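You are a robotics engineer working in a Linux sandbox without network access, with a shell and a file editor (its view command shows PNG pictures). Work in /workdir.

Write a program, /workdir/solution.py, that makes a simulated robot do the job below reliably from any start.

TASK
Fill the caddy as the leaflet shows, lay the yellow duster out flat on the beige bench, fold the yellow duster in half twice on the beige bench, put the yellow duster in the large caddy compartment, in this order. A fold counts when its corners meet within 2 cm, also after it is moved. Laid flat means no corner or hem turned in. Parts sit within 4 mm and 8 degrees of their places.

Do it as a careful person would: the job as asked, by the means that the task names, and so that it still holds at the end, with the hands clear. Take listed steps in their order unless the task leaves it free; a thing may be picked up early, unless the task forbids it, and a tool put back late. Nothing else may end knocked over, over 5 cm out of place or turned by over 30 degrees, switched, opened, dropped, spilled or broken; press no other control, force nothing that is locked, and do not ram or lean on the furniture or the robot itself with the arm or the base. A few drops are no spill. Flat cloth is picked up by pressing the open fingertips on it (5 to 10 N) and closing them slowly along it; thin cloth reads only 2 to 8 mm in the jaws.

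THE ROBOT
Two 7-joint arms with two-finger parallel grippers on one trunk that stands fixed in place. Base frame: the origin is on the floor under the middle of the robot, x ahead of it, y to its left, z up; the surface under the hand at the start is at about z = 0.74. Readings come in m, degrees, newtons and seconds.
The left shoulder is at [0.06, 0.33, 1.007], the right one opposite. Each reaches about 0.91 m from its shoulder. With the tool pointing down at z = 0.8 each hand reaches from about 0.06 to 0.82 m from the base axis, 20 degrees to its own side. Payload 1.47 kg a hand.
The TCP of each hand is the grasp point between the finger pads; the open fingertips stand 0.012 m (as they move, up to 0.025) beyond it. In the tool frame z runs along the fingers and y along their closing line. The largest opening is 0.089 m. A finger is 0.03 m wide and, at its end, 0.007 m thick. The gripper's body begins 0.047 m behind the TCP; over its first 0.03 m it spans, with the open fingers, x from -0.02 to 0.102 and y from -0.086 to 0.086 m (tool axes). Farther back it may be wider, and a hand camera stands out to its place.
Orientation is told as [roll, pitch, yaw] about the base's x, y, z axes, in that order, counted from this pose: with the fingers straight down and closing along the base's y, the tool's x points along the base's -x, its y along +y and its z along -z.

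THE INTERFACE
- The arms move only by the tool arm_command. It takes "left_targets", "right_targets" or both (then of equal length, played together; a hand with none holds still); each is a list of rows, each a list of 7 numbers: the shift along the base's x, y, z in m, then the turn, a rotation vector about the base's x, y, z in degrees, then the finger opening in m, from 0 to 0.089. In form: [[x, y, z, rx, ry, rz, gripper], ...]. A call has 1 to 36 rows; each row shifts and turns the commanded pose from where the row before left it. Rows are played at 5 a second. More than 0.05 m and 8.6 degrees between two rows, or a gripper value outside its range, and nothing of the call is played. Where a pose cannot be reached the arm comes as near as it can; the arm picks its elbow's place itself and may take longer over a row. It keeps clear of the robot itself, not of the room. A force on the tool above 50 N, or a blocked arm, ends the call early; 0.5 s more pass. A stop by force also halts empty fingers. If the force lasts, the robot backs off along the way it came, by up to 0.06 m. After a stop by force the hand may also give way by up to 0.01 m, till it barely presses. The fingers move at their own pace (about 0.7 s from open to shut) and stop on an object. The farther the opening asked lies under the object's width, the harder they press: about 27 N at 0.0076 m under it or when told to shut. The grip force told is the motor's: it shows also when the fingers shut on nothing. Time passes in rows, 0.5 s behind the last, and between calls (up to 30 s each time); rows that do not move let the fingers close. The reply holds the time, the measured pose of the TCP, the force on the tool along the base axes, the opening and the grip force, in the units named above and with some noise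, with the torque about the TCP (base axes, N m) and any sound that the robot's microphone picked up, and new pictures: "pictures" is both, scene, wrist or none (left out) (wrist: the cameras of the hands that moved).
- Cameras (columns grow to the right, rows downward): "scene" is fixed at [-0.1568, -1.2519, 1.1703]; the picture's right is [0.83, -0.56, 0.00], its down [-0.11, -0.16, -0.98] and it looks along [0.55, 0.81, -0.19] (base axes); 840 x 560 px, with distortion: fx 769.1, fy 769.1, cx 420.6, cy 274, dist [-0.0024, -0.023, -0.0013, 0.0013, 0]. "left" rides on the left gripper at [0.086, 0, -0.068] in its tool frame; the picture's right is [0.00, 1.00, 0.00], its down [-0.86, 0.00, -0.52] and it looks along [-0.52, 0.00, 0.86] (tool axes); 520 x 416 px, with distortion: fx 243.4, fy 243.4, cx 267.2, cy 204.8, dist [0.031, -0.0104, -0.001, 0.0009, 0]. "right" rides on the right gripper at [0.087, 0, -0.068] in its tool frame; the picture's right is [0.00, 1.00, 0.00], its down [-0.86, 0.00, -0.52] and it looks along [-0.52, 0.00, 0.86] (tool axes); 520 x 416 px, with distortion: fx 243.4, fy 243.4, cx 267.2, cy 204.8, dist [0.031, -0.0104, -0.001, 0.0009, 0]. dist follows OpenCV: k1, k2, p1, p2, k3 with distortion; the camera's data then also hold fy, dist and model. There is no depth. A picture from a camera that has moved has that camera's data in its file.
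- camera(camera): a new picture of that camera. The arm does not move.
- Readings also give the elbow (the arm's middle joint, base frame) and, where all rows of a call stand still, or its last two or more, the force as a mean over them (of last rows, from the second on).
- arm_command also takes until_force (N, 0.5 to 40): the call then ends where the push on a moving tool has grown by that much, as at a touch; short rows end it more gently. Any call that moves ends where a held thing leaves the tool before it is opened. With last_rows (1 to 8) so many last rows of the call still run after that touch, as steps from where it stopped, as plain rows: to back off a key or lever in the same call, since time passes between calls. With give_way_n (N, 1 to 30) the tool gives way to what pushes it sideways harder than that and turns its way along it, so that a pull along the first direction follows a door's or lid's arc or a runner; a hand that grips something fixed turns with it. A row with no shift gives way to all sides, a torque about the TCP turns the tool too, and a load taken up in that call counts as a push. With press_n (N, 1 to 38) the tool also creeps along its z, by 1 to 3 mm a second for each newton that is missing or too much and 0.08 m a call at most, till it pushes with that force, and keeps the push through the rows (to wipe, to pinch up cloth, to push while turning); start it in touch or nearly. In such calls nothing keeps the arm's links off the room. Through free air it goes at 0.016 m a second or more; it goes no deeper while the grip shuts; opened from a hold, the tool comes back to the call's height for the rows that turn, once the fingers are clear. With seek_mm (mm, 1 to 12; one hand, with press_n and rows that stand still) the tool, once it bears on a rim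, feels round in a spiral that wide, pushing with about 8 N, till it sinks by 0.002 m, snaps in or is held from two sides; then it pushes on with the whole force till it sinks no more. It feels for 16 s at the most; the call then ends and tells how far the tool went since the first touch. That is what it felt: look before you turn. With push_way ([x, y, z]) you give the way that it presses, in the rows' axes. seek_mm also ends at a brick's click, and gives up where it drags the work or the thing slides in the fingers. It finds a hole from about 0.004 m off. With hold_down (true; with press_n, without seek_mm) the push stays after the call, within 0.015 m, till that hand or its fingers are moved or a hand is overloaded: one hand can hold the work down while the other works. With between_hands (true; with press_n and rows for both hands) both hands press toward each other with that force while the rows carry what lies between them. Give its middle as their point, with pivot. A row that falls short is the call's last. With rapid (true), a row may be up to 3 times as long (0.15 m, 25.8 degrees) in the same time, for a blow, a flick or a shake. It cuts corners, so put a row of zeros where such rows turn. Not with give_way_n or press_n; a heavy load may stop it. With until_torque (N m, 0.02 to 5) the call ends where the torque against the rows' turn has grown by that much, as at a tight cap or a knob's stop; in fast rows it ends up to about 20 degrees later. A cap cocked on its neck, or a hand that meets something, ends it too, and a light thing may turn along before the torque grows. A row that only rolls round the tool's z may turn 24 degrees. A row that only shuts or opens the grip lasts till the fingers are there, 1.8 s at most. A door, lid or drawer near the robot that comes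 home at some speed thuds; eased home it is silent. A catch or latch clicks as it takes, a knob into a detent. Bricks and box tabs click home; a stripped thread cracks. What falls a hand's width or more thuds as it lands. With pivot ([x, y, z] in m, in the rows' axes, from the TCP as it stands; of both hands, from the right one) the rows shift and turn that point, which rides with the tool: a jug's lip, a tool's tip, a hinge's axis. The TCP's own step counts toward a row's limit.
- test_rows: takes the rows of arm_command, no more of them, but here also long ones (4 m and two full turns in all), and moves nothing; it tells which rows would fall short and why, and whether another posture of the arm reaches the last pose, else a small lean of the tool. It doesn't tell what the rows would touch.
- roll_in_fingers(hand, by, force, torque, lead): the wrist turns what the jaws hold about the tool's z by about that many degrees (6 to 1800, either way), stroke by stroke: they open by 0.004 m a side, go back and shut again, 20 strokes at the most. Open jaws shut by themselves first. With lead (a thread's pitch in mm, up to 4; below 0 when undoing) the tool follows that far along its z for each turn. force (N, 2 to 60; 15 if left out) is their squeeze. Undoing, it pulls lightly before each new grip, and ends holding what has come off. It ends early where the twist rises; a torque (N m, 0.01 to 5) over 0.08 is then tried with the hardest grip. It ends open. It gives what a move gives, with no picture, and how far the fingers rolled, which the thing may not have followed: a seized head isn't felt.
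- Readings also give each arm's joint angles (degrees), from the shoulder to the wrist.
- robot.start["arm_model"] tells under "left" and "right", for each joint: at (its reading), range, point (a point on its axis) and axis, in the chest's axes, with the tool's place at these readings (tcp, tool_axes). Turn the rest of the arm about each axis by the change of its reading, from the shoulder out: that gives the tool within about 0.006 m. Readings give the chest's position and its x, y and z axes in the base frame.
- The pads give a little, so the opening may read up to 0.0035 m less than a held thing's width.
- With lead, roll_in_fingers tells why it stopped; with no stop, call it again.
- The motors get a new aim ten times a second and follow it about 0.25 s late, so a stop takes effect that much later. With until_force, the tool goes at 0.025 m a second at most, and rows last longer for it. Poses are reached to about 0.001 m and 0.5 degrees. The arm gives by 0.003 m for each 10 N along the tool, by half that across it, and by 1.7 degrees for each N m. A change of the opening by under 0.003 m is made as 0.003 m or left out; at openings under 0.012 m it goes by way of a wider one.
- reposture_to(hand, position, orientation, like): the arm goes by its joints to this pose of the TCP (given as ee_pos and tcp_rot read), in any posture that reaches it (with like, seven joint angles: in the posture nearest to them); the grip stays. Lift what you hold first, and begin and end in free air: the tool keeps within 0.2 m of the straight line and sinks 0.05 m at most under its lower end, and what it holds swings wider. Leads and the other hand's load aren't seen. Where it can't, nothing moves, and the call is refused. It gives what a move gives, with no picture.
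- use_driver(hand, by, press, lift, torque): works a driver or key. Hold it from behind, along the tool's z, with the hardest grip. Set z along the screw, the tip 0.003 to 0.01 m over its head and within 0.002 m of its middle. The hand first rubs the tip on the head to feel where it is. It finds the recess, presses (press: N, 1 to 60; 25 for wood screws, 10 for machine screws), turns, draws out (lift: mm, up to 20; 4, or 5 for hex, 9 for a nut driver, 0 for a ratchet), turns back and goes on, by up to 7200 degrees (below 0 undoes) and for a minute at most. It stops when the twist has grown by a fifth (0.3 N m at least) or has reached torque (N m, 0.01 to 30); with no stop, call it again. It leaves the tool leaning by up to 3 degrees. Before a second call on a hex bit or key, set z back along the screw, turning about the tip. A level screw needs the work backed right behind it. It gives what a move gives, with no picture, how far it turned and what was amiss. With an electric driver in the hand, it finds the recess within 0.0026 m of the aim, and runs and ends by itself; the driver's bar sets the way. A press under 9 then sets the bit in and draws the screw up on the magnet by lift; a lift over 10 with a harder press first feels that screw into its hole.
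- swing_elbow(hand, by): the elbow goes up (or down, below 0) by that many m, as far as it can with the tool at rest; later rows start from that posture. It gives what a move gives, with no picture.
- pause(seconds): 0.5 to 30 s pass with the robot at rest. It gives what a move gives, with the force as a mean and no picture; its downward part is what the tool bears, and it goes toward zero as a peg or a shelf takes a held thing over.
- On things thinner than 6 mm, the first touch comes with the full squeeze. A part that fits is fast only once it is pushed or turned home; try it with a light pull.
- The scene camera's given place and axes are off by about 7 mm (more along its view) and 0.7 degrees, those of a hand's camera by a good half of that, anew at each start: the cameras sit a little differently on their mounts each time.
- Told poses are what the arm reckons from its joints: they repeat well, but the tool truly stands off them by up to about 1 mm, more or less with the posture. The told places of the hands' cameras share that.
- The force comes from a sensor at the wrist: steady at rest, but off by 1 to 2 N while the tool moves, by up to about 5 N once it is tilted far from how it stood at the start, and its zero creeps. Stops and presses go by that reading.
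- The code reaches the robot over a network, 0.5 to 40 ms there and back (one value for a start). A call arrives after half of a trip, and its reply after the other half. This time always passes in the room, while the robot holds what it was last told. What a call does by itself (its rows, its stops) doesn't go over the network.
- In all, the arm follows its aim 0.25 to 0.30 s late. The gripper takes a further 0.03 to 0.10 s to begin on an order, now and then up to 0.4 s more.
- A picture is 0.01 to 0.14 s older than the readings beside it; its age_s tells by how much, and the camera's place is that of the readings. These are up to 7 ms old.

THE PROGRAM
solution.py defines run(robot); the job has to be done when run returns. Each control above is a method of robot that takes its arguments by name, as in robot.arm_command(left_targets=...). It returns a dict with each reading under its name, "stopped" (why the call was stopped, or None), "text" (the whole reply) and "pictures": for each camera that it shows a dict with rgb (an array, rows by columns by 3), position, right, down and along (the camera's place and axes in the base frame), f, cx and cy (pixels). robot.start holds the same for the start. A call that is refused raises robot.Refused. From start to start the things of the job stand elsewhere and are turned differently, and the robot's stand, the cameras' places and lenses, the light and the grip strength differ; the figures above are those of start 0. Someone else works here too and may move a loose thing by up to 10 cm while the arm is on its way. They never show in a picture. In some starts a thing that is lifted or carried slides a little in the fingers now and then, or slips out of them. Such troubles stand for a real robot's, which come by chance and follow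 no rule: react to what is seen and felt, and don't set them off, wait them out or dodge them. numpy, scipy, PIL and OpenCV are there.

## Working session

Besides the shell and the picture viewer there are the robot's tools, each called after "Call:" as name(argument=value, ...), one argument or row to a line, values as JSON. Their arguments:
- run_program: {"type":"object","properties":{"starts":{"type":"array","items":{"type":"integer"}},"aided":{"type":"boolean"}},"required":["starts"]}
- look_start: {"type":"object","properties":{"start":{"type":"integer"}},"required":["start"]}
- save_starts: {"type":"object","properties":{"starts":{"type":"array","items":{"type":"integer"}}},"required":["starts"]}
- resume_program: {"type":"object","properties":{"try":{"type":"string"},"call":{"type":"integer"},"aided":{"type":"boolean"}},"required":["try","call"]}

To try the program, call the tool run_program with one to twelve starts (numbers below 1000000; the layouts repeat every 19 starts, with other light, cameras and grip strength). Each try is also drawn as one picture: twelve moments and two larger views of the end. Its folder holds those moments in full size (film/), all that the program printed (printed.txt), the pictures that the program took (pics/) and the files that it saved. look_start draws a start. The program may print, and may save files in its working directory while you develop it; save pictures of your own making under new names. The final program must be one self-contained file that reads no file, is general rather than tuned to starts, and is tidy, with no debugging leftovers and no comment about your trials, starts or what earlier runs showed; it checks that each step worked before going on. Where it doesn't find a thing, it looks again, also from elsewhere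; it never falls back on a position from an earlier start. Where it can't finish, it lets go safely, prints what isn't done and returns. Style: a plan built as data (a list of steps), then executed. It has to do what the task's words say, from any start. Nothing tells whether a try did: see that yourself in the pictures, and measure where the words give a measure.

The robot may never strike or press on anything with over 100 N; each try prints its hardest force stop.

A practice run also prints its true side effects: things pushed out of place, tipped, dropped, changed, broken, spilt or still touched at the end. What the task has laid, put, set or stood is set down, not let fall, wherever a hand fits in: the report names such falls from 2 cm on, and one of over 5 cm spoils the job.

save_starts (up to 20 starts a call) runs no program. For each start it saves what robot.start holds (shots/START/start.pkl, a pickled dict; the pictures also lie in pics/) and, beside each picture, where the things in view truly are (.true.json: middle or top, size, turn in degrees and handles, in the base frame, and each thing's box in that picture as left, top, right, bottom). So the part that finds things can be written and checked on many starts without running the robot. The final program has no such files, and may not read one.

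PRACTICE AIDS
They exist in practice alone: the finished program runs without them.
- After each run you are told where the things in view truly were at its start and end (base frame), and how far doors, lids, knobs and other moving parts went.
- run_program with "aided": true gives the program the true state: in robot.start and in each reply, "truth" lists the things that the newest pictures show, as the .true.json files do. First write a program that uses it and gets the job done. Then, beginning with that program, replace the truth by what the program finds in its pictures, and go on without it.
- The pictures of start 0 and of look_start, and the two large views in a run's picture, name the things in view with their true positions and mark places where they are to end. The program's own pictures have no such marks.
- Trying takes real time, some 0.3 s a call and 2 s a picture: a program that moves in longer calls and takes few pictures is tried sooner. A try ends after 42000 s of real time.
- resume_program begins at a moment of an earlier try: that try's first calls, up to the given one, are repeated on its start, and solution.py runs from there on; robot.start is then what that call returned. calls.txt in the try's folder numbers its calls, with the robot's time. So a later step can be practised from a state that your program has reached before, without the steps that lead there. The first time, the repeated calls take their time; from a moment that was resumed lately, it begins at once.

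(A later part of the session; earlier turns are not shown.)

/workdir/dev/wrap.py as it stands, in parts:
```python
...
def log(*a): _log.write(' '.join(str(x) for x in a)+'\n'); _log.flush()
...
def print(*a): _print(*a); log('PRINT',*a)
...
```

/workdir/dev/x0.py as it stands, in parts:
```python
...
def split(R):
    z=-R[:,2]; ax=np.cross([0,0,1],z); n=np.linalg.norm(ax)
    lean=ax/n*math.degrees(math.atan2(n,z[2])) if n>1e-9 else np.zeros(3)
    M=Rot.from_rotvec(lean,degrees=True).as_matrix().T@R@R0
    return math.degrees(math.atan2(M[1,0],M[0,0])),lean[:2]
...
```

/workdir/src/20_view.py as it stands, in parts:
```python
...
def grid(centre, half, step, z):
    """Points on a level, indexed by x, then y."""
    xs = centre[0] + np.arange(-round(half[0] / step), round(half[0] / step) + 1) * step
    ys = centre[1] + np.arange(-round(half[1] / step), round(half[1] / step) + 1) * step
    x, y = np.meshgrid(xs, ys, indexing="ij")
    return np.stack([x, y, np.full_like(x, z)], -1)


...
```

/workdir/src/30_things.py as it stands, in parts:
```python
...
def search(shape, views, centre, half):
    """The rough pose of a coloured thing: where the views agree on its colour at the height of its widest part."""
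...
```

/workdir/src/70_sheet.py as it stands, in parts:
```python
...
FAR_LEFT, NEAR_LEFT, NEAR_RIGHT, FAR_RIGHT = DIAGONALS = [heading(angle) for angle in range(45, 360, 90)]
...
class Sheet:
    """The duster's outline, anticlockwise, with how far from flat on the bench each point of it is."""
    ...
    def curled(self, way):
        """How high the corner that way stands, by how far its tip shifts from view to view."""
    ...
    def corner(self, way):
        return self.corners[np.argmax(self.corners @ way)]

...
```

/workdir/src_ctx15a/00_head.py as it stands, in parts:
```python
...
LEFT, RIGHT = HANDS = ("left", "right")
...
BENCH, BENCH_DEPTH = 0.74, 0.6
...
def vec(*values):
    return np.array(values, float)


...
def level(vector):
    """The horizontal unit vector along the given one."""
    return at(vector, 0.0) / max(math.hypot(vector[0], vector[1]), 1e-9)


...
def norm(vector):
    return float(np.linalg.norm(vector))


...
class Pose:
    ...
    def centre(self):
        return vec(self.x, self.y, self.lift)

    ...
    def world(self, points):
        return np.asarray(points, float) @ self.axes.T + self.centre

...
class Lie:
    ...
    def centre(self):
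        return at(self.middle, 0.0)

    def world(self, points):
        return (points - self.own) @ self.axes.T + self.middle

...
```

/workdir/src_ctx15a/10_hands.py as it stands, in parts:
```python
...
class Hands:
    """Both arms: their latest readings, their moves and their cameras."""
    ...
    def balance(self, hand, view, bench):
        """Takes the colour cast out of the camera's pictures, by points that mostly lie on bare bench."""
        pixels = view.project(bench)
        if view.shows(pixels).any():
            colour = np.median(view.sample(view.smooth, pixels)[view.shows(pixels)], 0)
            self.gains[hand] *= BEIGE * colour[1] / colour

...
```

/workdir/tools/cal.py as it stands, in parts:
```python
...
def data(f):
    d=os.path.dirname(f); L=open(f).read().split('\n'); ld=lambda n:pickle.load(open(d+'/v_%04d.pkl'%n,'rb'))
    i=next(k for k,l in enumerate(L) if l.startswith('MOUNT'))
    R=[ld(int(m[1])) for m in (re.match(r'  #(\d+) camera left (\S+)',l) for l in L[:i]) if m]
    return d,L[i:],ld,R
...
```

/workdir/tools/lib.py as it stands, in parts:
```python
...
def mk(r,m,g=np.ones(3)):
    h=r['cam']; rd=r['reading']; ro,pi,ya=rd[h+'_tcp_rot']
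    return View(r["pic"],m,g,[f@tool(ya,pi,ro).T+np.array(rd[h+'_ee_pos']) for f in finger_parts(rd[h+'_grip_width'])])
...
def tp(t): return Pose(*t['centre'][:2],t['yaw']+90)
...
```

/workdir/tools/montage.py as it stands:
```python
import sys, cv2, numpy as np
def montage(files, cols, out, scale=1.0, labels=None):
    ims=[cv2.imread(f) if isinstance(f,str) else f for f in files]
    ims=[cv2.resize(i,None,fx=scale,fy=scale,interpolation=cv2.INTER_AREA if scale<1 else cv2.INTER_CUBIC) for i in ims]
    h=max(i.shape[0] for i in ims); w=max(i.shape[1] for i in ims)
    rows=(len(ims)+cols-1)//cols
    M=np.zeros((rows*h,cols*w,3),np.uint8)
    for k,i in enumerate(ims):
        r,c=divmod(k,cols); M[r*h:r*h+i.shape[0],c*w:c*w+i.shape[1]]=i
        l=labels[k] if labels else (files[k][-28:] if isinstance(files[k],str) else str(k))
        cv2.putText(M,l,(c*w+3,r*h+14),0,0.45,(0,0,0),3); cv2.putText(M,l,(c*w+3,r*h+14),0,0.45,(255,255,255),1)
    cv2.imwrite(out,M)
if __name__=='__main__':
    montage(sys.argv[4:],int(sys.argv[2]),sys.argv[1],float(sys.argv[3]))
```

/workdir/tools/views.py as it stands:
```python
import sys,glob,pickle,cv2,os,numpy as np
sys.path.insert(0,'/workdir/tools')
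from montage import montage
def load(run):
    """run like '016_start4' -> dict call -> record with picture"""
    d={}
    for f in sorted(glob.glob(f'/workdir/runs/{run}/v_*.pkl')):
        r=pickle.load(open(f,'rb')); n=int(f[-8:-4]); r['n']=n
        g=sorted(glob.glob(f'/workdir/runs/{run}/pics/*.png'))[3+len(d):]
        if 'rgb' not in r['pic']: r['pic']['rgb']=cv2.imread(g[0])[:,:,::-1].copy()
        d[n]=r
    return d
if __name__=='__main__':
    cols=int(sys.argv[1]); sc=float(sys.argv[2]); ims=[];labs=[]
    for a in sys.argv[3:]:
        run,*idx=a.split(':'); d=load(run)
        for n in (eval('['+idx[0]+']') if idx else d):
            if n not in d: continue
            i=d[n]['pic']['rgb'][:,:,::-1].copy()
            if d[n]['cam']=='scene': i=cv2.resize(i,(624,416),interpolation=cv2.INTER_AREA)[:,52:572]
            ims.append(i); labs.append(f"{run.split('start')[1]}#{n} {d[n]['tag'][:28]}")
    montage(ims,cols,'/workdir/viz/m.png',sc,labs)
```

```bash
cd /workdir; python tools/views.py 4 0.9 091_start549:902,905,908,911,1066,1069,1072,1075
```

```text
(no output)
```

View /workdir/viz/m.png

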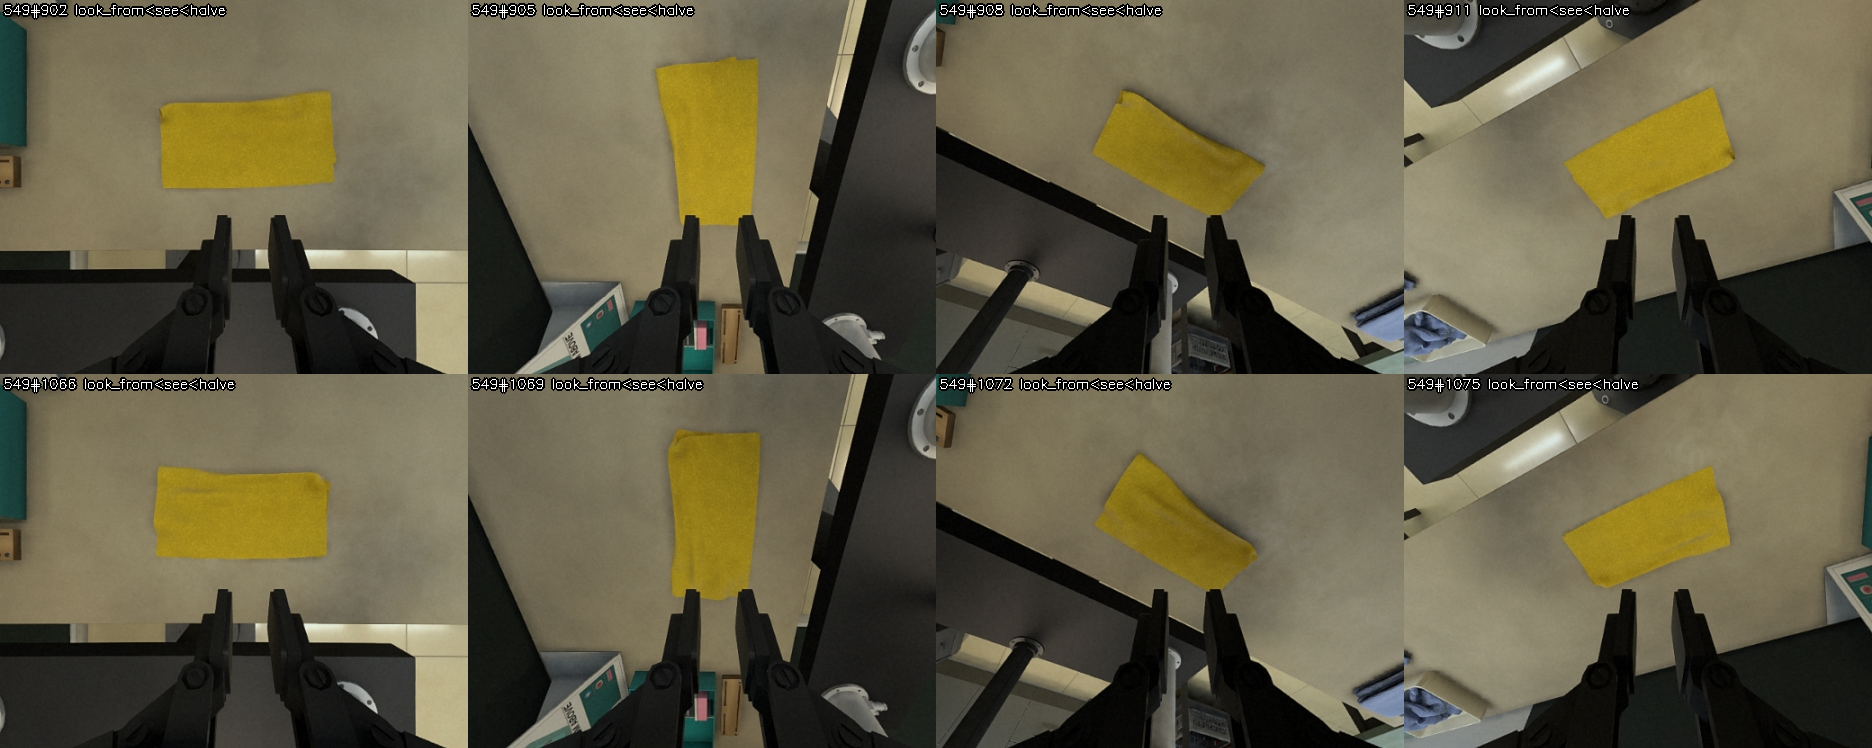

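```bash
cd /workdir; grep -H 'out of reach' runs/08*/log.txt runs/09*/log.txt | sed -E 's/^runs\/([0-9]+)_start([0-9]+)\/log.txt: +#[0-9]+ [^ ]+ ([^ ]+) ([lr]:\[[^]]*\]).*(left|right) hand out of reach[^(]*\((.*)/\1:\2 \3 \4 \5 \6/' | cut -c1-200 | awk '{k=$1" "$2; if(!(k in s)){s[k]=1; print}}' | head -40; python - <<'E'
import re,glob,numpy as np
rows=[]
for f in sorted(glob.glob('/workdir/runs/0[789]*/log.txt')):
    L=[l for l in open(f).read().split('\n') if not l.startswith('  #')]; step=''
    for i,l in enumerate(L):
        if l.startswith('STEP'): step=l; n=0
        kind=None
        if l.startswith('SEE'):
            n+=1
            if step.endswith('in half') and n==1: kind='half'
            elif any(x.startswith('QUARTER') for x in L[i+1:i+3]): kind='quarter'
        if l.startswith('STOWED'): kind='stow'
        if kind and 'gaps' in l:
            s=np.array(re.search(r'\[(.*?)\]',l)[1].split(),float); g=sorted(eval(re.search(r'gaps (\[.*?\])',l)[1]))
            rows.append((kind,abs(s[:2]-s[2:]).max(),g[1] if kind=='half' else g[-1],f[14:26],any('Could not' in x for x in L[i+1:i+4])))
for k in('half','quarter','stow'):
    R=[r for r in rows if r[0]==k]; print(k,len(R),'good diffs',np.percentile([r[1] for r in R if r[2]<=18],[50,90,97,100]))
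    print('   ',[(int(r[1]),r[2],r[3].replace('_start',':'),'X' if r[4] else '') for r in R if r[1]>=12 or r[2]>18])
E
```

```text
082:300 rise<see<spread l:[ 0.4964 -0.1626 0.9234] left row 5: the arm would meet the other arm; short by 0.026 m and 0.0 degrees)
082:300 pinch<open_out<spread l:[ 0.4953 -0.1015 0.8495] left row 5: the arm would meet the other arm; short by 0.012 m and 0.0 degrees)
082:304 pinch<open_out<spread l:[ 0.4857 -0.2008 0.8495] left row 5: the arm would meet the other arm; short by 0.012 m and 0.0 degrees)
082:304 rise<see<spread l:[ 0.4856 -0.2002 0.9026] left row 1: the arm would meet the other arm; short by 0.017 m and 0.0 degrees)
085:404 rise<set_down<fetch l:[ 0.5928 -0.0115 1.0935] left row 12: the arm is stretched; short by 0.024 m and 0.0 degrees)
085:417 rise<set_down<fetch l:[ 0.589 -0.0156 1.0939] left row 12: the arm is stretched; short by 0.025 m and 0.0 degrees)
091:549 take_side<stow<execute l:[0.2446 0.0508 0.7447] left row 7: the arm would meet the robot's body; short by 0.004 m and 0.0 degrees)
half 55 good diffs [ 3.5   6.   10.35 13.  ]
    [(13, 10, '084:408', 'X'), (13, 5, '089:517', ''), (6, 30, '090:526', ''), (23, 35, '091:549', ''), (25, 73, '091:549', '')]
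quarter 76 good diffs [ 3.   4.2  6.  12. ]
    [(3, 100, '082:304', ''), (1, 19, '082:305', ''), (12, 12, '089:517', ''), (2, 32, '090:526', ''), (3, 22, '091:542', ''), (18, 39, '091:549', ''), (19, 75, '091:549', ''), (14, 19, '091:549', '')]
stow 50 good diffs [ 3.    6.   15.59 38.  ]
    [(38, 10, '084:401', 'X'), (15, 14, '087:430', ''), (25, 19, '089:517', 'X'), (7, 41, '090:526', 'X'), (16, 18, '091:549', '')]
```

```bash
cd /workdir; grep -E '^(STEP|PRINT|SEE|CURL|QUARTER|STOWED)|peek' runs/091_start542/log.txt | sed -n '9,$p' | cut -c1-190; for f in runs/08[2-9]*/log.txt runs/09*/log.txt; do grep -v '^  #' $f | grep -B2 '^QUARTER' | grep -E '^(SEE|CURL)' | sed -E 's/.*(gaps \[[^]]*\]).*/\1/' | tr '\n' ' ' | sed "s#^#${f:5:12} #"; echo; done | awk 'NF>3' | python3 -c "
import sys,re
R=[]
for l in sys.stdin:
    for m in re.finditer(r'gaps (\[.*?\]) CURL (\[.*?\]) (\[.*?\])',l): R.append((max(eval(m[1])),eval(m[2])[0],eval(m[3])[0],l[:12].replace('_start',':')))
R.sort(reverse=True); print(len(R)); print(R[:30])"
```

```text
STEP lay the duster out flat
SEE 0.389 0.0213 [137. 237. 208. 216.] curl 15 blunt 31.4 ruf 9313 open 0.4 top 0.792 gaps [111, 224, 149, 132, 197, 226] at [0.696 0.006] z [0, 0, 0, 0]
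CURL [0, 1, 0, 15] ([0, 0, 0, 0], 0.4)
SEE 0.939 0.024 [258. 282. 318. 307.] curl 24 blunt 21.6 ruf 2323 open 0.9 top 0.772 gaps [303, 234, 209, 302, 323, 398] at [ 0.666 -0.055] z [0, 1, 31, 10]
CURL [0, -1, 0, 24] ([10, 0, 1, 31], 0.9)
SEE 1.039 0.0044 [305. 305. 307. 304.] curl 0 blunt 5.9 ruf 0 open 1.0 top 0.752 gaps [302, 305, 298, 304, 436, 420] at [ 0.628 -0.022] z [0, 10, 0, 0]
CURL [0, 0, 0, 0] ([0, 0, 0, 10], 1.0)
STEP fold the duster in half
SEE 0.526 0.0027 [153. 308. 152. 308.] curl 6 blunt 3.4 ruf 0 open 0.52 top 0.747 gaps [304, 6, 297, 11, 308, 293] at [ 0.535 -0.021] z [0, 0, 2, 1]
CURL [6, 0, 1, -1] ([0, 0, 2, 0], 0.52)
  #339 camera scene peek<halve<execute
STEP fold the duster in half again
SEE 0.527 0.0031 [308. 151. 310. 153.] curl 1 blunt 3.5 ruf 0 open 0.52 top 0.745 gaps [305, 6, 298, 11, 309, 294] at [0.557 0.034] z [0, 0, 1, 1]
CURL [0, 1, -2, 0] ([0, 1, 0, 0], 0.52)
  #362 camera scene peek<take_side<quarter
SEE 0.266 0.0032 [153. 157. 152. 154.] curl 5 blunt 4.0 ruf 0 open 0.27 top 0.761 gaps [22, 21, 12, 11, 4, 17] at [0.712 0.036] z [0, 19, 1, 2]
CURL [1, 5, 0, 0] ([1, 19, 2, 0], 0.27)
QUARTER (161.3,-14.7,-0.39) 0.308
  #385 camera scene peek<quarter<execute
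STEP put the duster in the large compartment
SEE 0.264 0.003 [152. 152. 156. 153.] curl 8 blunt 3.4 ruf 2 open 0.27 top 0.761 gaps [22, 21, 12, 11, 4, 17] at [0.408 0.012] z [0, 18, 1, 1]
CURL [2, 2, 8, 4] ([0, 1, 18, 18], 0.27)
  #407 camera scene peek<take_side<stow
  #431 camera scene peek<check_stowed<stow
STOWED 0.257 0.0054 [151. 150. 156. 148.] ruf 1 [[-68.0, -78.0], [82.0, -62.0], [69.0, 87.0], [-86.0, 69.0]] open 0.27 top 0.765 gaps [14, 12, 10, 10, 6, 8] at [0.635 0.55 ] z [4, 14, 7, 6]
STEP check the caddy once more
PRINT The job is done.
0
[]
```

```bash
cd /workdir; cat > tools/qs.py <<'E'
import re,glob,numpy as np,sys
rows=[]
for f in sorted(glob.glob('/workdir/runs/'+sys.argv[1]+'*/log.txt')):
    L=[l for l in open(f).read().split('\n') if not l.startswith('  #')]; S=[]; C=[]
    for i,l in enumerate(L):
        if l.startswith('SEE'): S.append(l); C.append('')
        if l.startswith('CURL'): C[-1]=l[5:]
        if l.startswith('STEP fold the duster in half') and 'again' not in l: fl=len(S)-1
        if l.startswith('QUARTER') and 'gaps' in S[-1] and ' z [' in S[-1]:
            g=max(eval(re.search(r'gaps (\[.*?\])',S[-1])[1])); z=eval(S[-1].split(' z ')[1]); k=int(np.argmax(z)); zf=eval(S[fl].split(' z ')[1]); zh=eval(S[fl+1].split(' z ')[1])
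            gh=sorted(eval(re.search(r'gaps (\[.*?\])',S[fl+1])[1]))[:2]; d=eval(re.search(r'gaps (\[.*?\])',S[fl])[1])[4:]
            rows.append((g,f[14:26].replace('_start',':'),'z',z,'flat',zf,'diag',d,'half',gh,'seen',C[fl].split(']')[0]+']',C[-1].split(']')[0]+']',re.search(r'at \[ *(\S+)',S[-1])[1]))
rows.sort(reverse=True); print(len(rows),[r[0] for r in rows])
for r in rows[:16]: print(*r)
E
python tools/qs.py '0[789]'; python tools/views.py 3 0.8 091_start542:375,378,381,384,385,407
```

```text
Traceback (most recent call last):
  File "/workdir/tools/qs.py", line 10, in <module>
    g=max(eval(re.search(r'gaps (\[.*?\])',S[-1])[1])); z=eval(S[-1].split(' z ')[1]); k=int(np.argmax(z)); zf=eval(S[fl].split(' z ')[1]); zh=eval(S[fl+1].split(' z ')[1])
                                                                                                                      ^^
NameError: name 'fl' is not defined. Did you mean: 'f'?
```

View /workdir/viz/m.png

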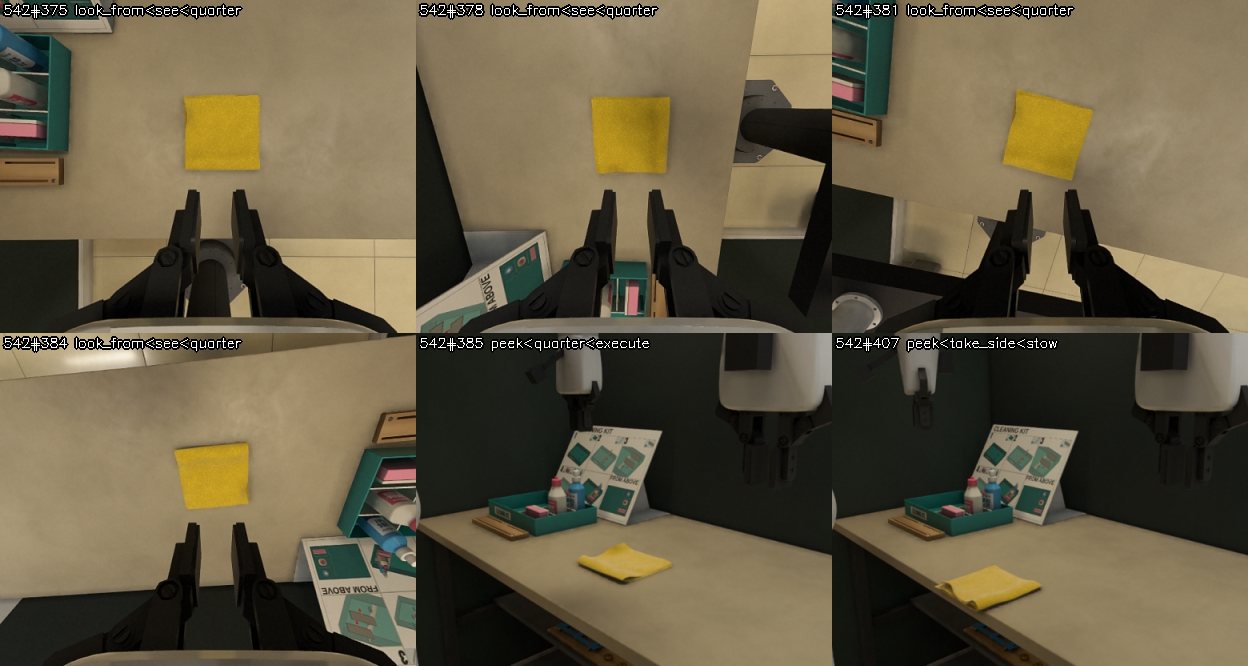

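```bash
cd /workdir; sed -i "s/if l.startswith('STEP fold the duster in half') and 'again' not in l: fl=len(S)-1/if l.startswith('HALVE'): fl=len(S)-1/" tools/qs.py; python tools/qs.py '0[789]'
```

```text
77 [100, 75, 39, 32, 22, 19, 19, 18, 18, 17, 16, 16, 15, 15, 14, 13, 13, 13, 13, 13, 13, 13, 13, 12, 12, 12, 12, 12, 12, 12, 12, 12, 11, 11, 11, 11, 11, 11, 11, 11, 11, 11, 10, 10, 10, 10, 10, 10, 9, 9, 9, 9, 9, 9, 9, 9, 8, 8, 8, 7, 7, 7, 7, 7, 7, 7, 7, 6, 6, 6, 6, 6, 6, 6, 5, 5, 5]
100 082:304 z [1, 1, 0, 18] flat [0, 0, 0, 7] diag [433, 414] half [9, 14] seen ] ] 0.646
75 091:549 z [6, 12, 0, 0] flat [0, 0, 0, 12] diag [432, 428] half [10, 73] seen [13, 0, 0, -1] [1, 8, 26, 3] 0.512
39 091:549 z [3, 13, 0, 2] flat [0, 7, 3, 0] diag [434, 423] half [9, 35] seen [4, 0, -1, 8] [3, 4, 18, 13] 0.514
32 090:526 z [0, 1, 3, 0] flat [0, 0, 0, 7] diag [428, 415] half [16, 30] seen [7, 0, 0, 0] [1, 16, 11, 15] 0.57
22 091:542 z [0, 19, 1, 2] flat [0, 10, 0, 0] diag [436, 420] half [6, 11] seen [0, 0, 0, 0] [1, 5, 0, 0] 0.712
19 091:549 z [2, 17, 0, 1] flat [0, 9, 1, 0] diag [431, 429] half [4, 5] seen [1, 0, 0, 9] [3, 9, 9, 28] 0.518
19 082:305 z [0, 12, 4, 1] flat [0, 1, 0, 0] diag [431, 427] half [5, 7] seen ] ] 0.511
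18 085:404 z [2, 16, 0, 1] flat [0, 12, 0, 0] diag [429, 423] half [3, 5] seen ] ] 0.712
18 082:302 z [7, 2, 0, 13] flat [0, 0, 0, 0] diag [433, 423] half [4, 6] seen ] ] 0.51
17 082:300 z [0, 17, 6, 2] flat [9, 4, 1, 0] diag [429, 432] half [4, 6] seen ] ] 0.615
16 085:417 z [2, 1, 0, 15] flat [0, 0, 0, 13] diag [430, 418] half [5, 6] seen ] ] 0.662
16 082:308 z [0, 9, 2, 1] flat [0, 0, 4, 0] diag [429, 428] half [6, 7] seen ] ] 0.613
15 090:526 z [0, 2, 6, 12] flat [0, 0, 0, 6] diag [424, 424] half [3, 4] seen [0, 0, -1, 6] [5, 5, 5, 2] 0.561
15 082:307 z [1, 0, 13, 11] flat [0, 3, 0, 0] diag [428, 429] half [2, 5] seen ] ] 0.56
14 084:402 z [0, 9, 2, 2] flat [0, 6, 0, 0] diag [432, 424] half [5, 8] seen ] ] 0.559
13 091:543 z [3, 10, 0, 2] flat [0, 6, 11, 0] diag [433, 426] half [5, 7] seen [10, -1, -1, 7] [3, 6, 6, 2] 0.615
```

```bash
cd /workdir/tools; cat > sheets.py <<'E'
from cal import *
def sheets(pats,want):
  """yields (name, step, index in step, SEE line, CURL line, views, truth)"""
  for f in sorted(sum((glob.glob('/workdir/runs/'+p+'/log.txt') for p in pats),[])):
    d,L,ld,R0=data(f); mount=np.array(eval(re.search(r'\[.*?\]',L[0])[0])); H=Hands.__new__(Hands); H.gains={LEFT:np.ones(3)}
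    H.balance(LEFT,mk(R0[0],mount),tp([t for t in R0[0]['truth'] if t['name']=='caddy'][0]).world(grid((-0.02, -0.22), (0.12, 0.05), 0.005, BENCH))); cams=[]
    for i,l in enumerate(L):
        if l.startswith('STEP'): step=l[5:]; n=0
        m=re.match(r'  #(\d+) camera left (\S+)',l)
        if m: cams.append(int(m[1]))
        if l.startswith('SEE'):
            n+=1; kind='quarter' if any(x.startswith('QUARTER') for x in L[i+1:i+3]) else 'flat' if step.startswith('lay') and float(l.split()[1])>1.0 else 'other'
            if kind in want:
                R=[ld(c) for c in cams[-4:]]; t=next(t for t in R[0]['truth'] if t['name']=='yellow duster')
                yield f'{d[-12:-9]}:{d[-3:]}#{cams[-1]}',l,[mk(r,mount,H.gains[LEFT]) for r in R],t
E
cat > a.py <<'E'
from sheets import *
for name,l,V,t in sheets(['091*','089*'],['flat']):
    s=Sheet(V,vec(*t['centre'])); c=s.corner(FAR_RIGHT); out=level(c-s.centre); near=np.linalg.norm(s.points-c,axis=2)<0.025
    C=np.array(next(v for k,v in t.items() if 'corner' in k)); z=C[np.argmax(C@FAR_RIGHT),2]-0.741
    print(name,np.round(s.centre[:2],2),'true',round(z*1e3),'seen',round(s.curled(FAR_RIGHT)*1e3),[(round(float((c-v.eye)@out/(v.eye-c)[2]),2),round(float(np.isnan(sh[near]).mean()),2)) for v,sh in zip(V,s.shares)])
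E
python a.py
```

```text
089:508#659 [ 0.51 -0.05] true 0 seen -3 [(0.65, 0.0), (0.33, 0.0), (0.45, 0.0), (0.98, 0.0)]
089:510#428 [ 0.51 -0.  ] true 0 seen 0 [(0.66, 0.0), (0.19, 0.0), (0.44, 0.0), (0.9, 0.88)]
089:511#562 [ 0.51 -0.16] true 0 seen -2 [(0.66, 0.0), (0.42, 0.0), (0.75, 0.0), (0.98, 0.01)]
089:512#346 [ 0.58 -0.06] true 1 seen 1 [(0.66, 0.0), (0.44, 0.0), (0.72, 0.0), (0.9, 0.78)]
089:513#339 [ 0.58 -0.15] true 3 seen 1 [(0.65, 0.0), (0.4, 0.0), (0.86, 0.0), (0.98, 0.0)]
089:514#320 [ 0.51 -0.1 ] true 0 seen -1 [(0.67, 0.0), (0.33, 0.0), (0.63, 0.0), (1.0, 0.0)]
089:515#497 [ 0.61 -0.02] true 0 seen -2 [(0.79, 0.0), (0.47, 0.0), (0.64, 0.0), (0.96, 0.0)]
089:516#353 [0.51 0.  ] true 0 seen 0 [(0.67, 0.0), (0.21, 0.0), (0.46, 0.0), (0.93, 0.34)]
089:517#527 [ 0.53 -0.04] true 2 seen 2 [(0.61, 0.0), (0.3, 0.0), (0.68, 0.0), (0.98, 0.0)]
089:517#785 [ 0.53 -0.04] true 4 seen 4 [(0.63, 0.0), (0.32, 0.0), (0.62, 0.0), (1.0, 0.0)]
089:518#416 [ 0.63 -0.02] true 0 seen 0 [(0.67, 0.0), (0.43, 0.0), (0.52, 0.0), (0.88, 1.0)]
089:519#392 [ 0.51 -0.22] true 0 seen -1 [(0.65, 0.0), (0.39, 0.0), (0.66, 0.0), (0.97, 0.0)]
089:520#467 [ 0.58 -0.06] true 0 seen -4 [(0.66, 0.0), (0.4, 0.0), (0.72, 0.0), (0.88, 1.0)]
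091:540#340 [ 0.63 -0.02] true 0 seen 0 [(0.66, 0.0), (0.45, 0.0), (0.5, 0.0), (0.92, 0.39)]
091:542#315 [ 0.63 -0.02] true 10 seen 0 [(0.64, 0.0), (0.4, 0.0), (0.49, 0.0), (0.88, 1.0)]
091:543#317 [ 0.53 -0.02] true 0 seen 2 [(0.66, 0.0), (0.33, 0.0), (0.45, 0.0), (0.9, 0.87)]
091:543#343 [ 0.53 -0.02] true 6 seen 9 [(0.66, 0.0), (0.32, 0.0), (0.44, 0.0), (0.9, 0.88)]
091:544#299 [ 0.58 -0.08] true 0 seen 0 [(0.68, 0.0), (0.42, 0.0), (0.72, 0.0), (0.87, 1.0)]
091:545#305 [ 0.54 -0.03] true 0 seen 0 [(0.77, 0.0), (0.34, 0.0), (0.56, 0.0), (0.92, 0.72)]
091:546#381 [ 0.51 -0.06] true 0 seen 0 [(0.65, 0.0), (0.3, 0.0), (0.44, 0.0), (0.97, 0.0)]
091:549#343 [ 0.5  -0.18] true 0 seen 0 [(0.67, 0.0), (0.41, 0.0), (0.79, 0.0), (0.96, 0.35)]
091:549#616 [ 0.51 -0.16] true 0 seen -1 [(0.67, 0.0), (0.43, 0.0), (0.75, 0.0), (0.99, 0.0)]
091:549#862 [ 0.51 -0.15] true 9 seen 5 [(0.66, 0.0), (0.43, 0.0), (0.77, 0.0), (0.99, 0.01)]
091:549#888 [ 0.51 -0.17] true 7 seen 9 [(0.68, 0.0), (0.42, 0.0), (0.72, 0.0), (0.98, 0.0)]
091:549#1052 [ 0.51 -0.16] true 0 seen -1 [(0.66, 0.0), (0.42, 0.0), (0.75, 0.0), (0.99, 0.0)]
091:549#1217 [ 0.51 -0.16] true 10 seen 10 [(0.67, 0.0), (0.42, 0.0), (0.74, 0.0), (0.98, 0.0)]
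091:549#1243 [ 0.54 -0.16] true 0 seen -3 [(0.75, 0.0), (0.45, 0.0), (0.72, 0.0), (1.02, 0.0)]
091:549#1269 [ 0.51 -0.16] true 12 seen 11 [(0.67, 0.0), (0.42, 0.0), (0.74, 0.0), (0.98, 0.0)]
091:549#1295 [ 0.51 -0.16] true 0 seen 0 [(0.67, 0.0), (0.43, 0.0), (0.75, 0.0), (0.99, 0.0)]
091:549#1347 [ 0.51 -0.16] true 0 seen 1 [(0.67, 0.0), (0.43, 0.0), (0.75, 0.0), (0.99, 0.0)]
091:549#1373 [ 0.51 -0.16] true 9 seen 9 [(0.67, 0.0), (0.42, 0.0), (0.74, 0.0), (0.98, 0.0)]
091:550#296 [ 0.58 -0.08] true 0 seen -5 [(0.68, 0.0), (0.43, 0.0), (0.74, 0.0), (0.96, 0.0)]
091:551#317 [ 0.58 -0.16] true 2 seen 0 [(0.67, 0.0), (0.41, 0.0), (0.85, 0.0), (0.97, 0.0)]
```

```bash
cd /workdir && ls src && wc -l src/*.py && cat tools/final.sh tools/b.sh
```

```text
00_head.py
10_hands.py
20_view.py
30_things.py
35_fallen.py
40_grips.py
45_rescue.py
50_scene.py
60_caddy.py
70_sheet.py
80_duster.py
90_plan.py
   190 src/00_head.py
   262 src/10_hands.py
    91 src/20_view.py
   215 src/30_things.py
   119 src/35_fallen.py
   110 src/40_grips.py
   218 src/45_rescue.py
   238 src/50_scene.py
   376 src/60_caddy.py
   189 src/70_sheet.py
   476 src/80_duster.py
    50 src/90_plan.py
  2534 total
#!/bin/bash
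cd /workdir; cat src/*.py | grep -v '#DEV' > solution.py; python -m py_compile solution.py && rm -rf __pycache__; wc -l solution.py
#!/bin/bash
# b.sh [experiment file] : development build
cd /workdir; cat src/*.py $@ dev/arm.py dev/wrap.py > solution.py; python -m py_compile solution.py && rm -rf __pycache__
```

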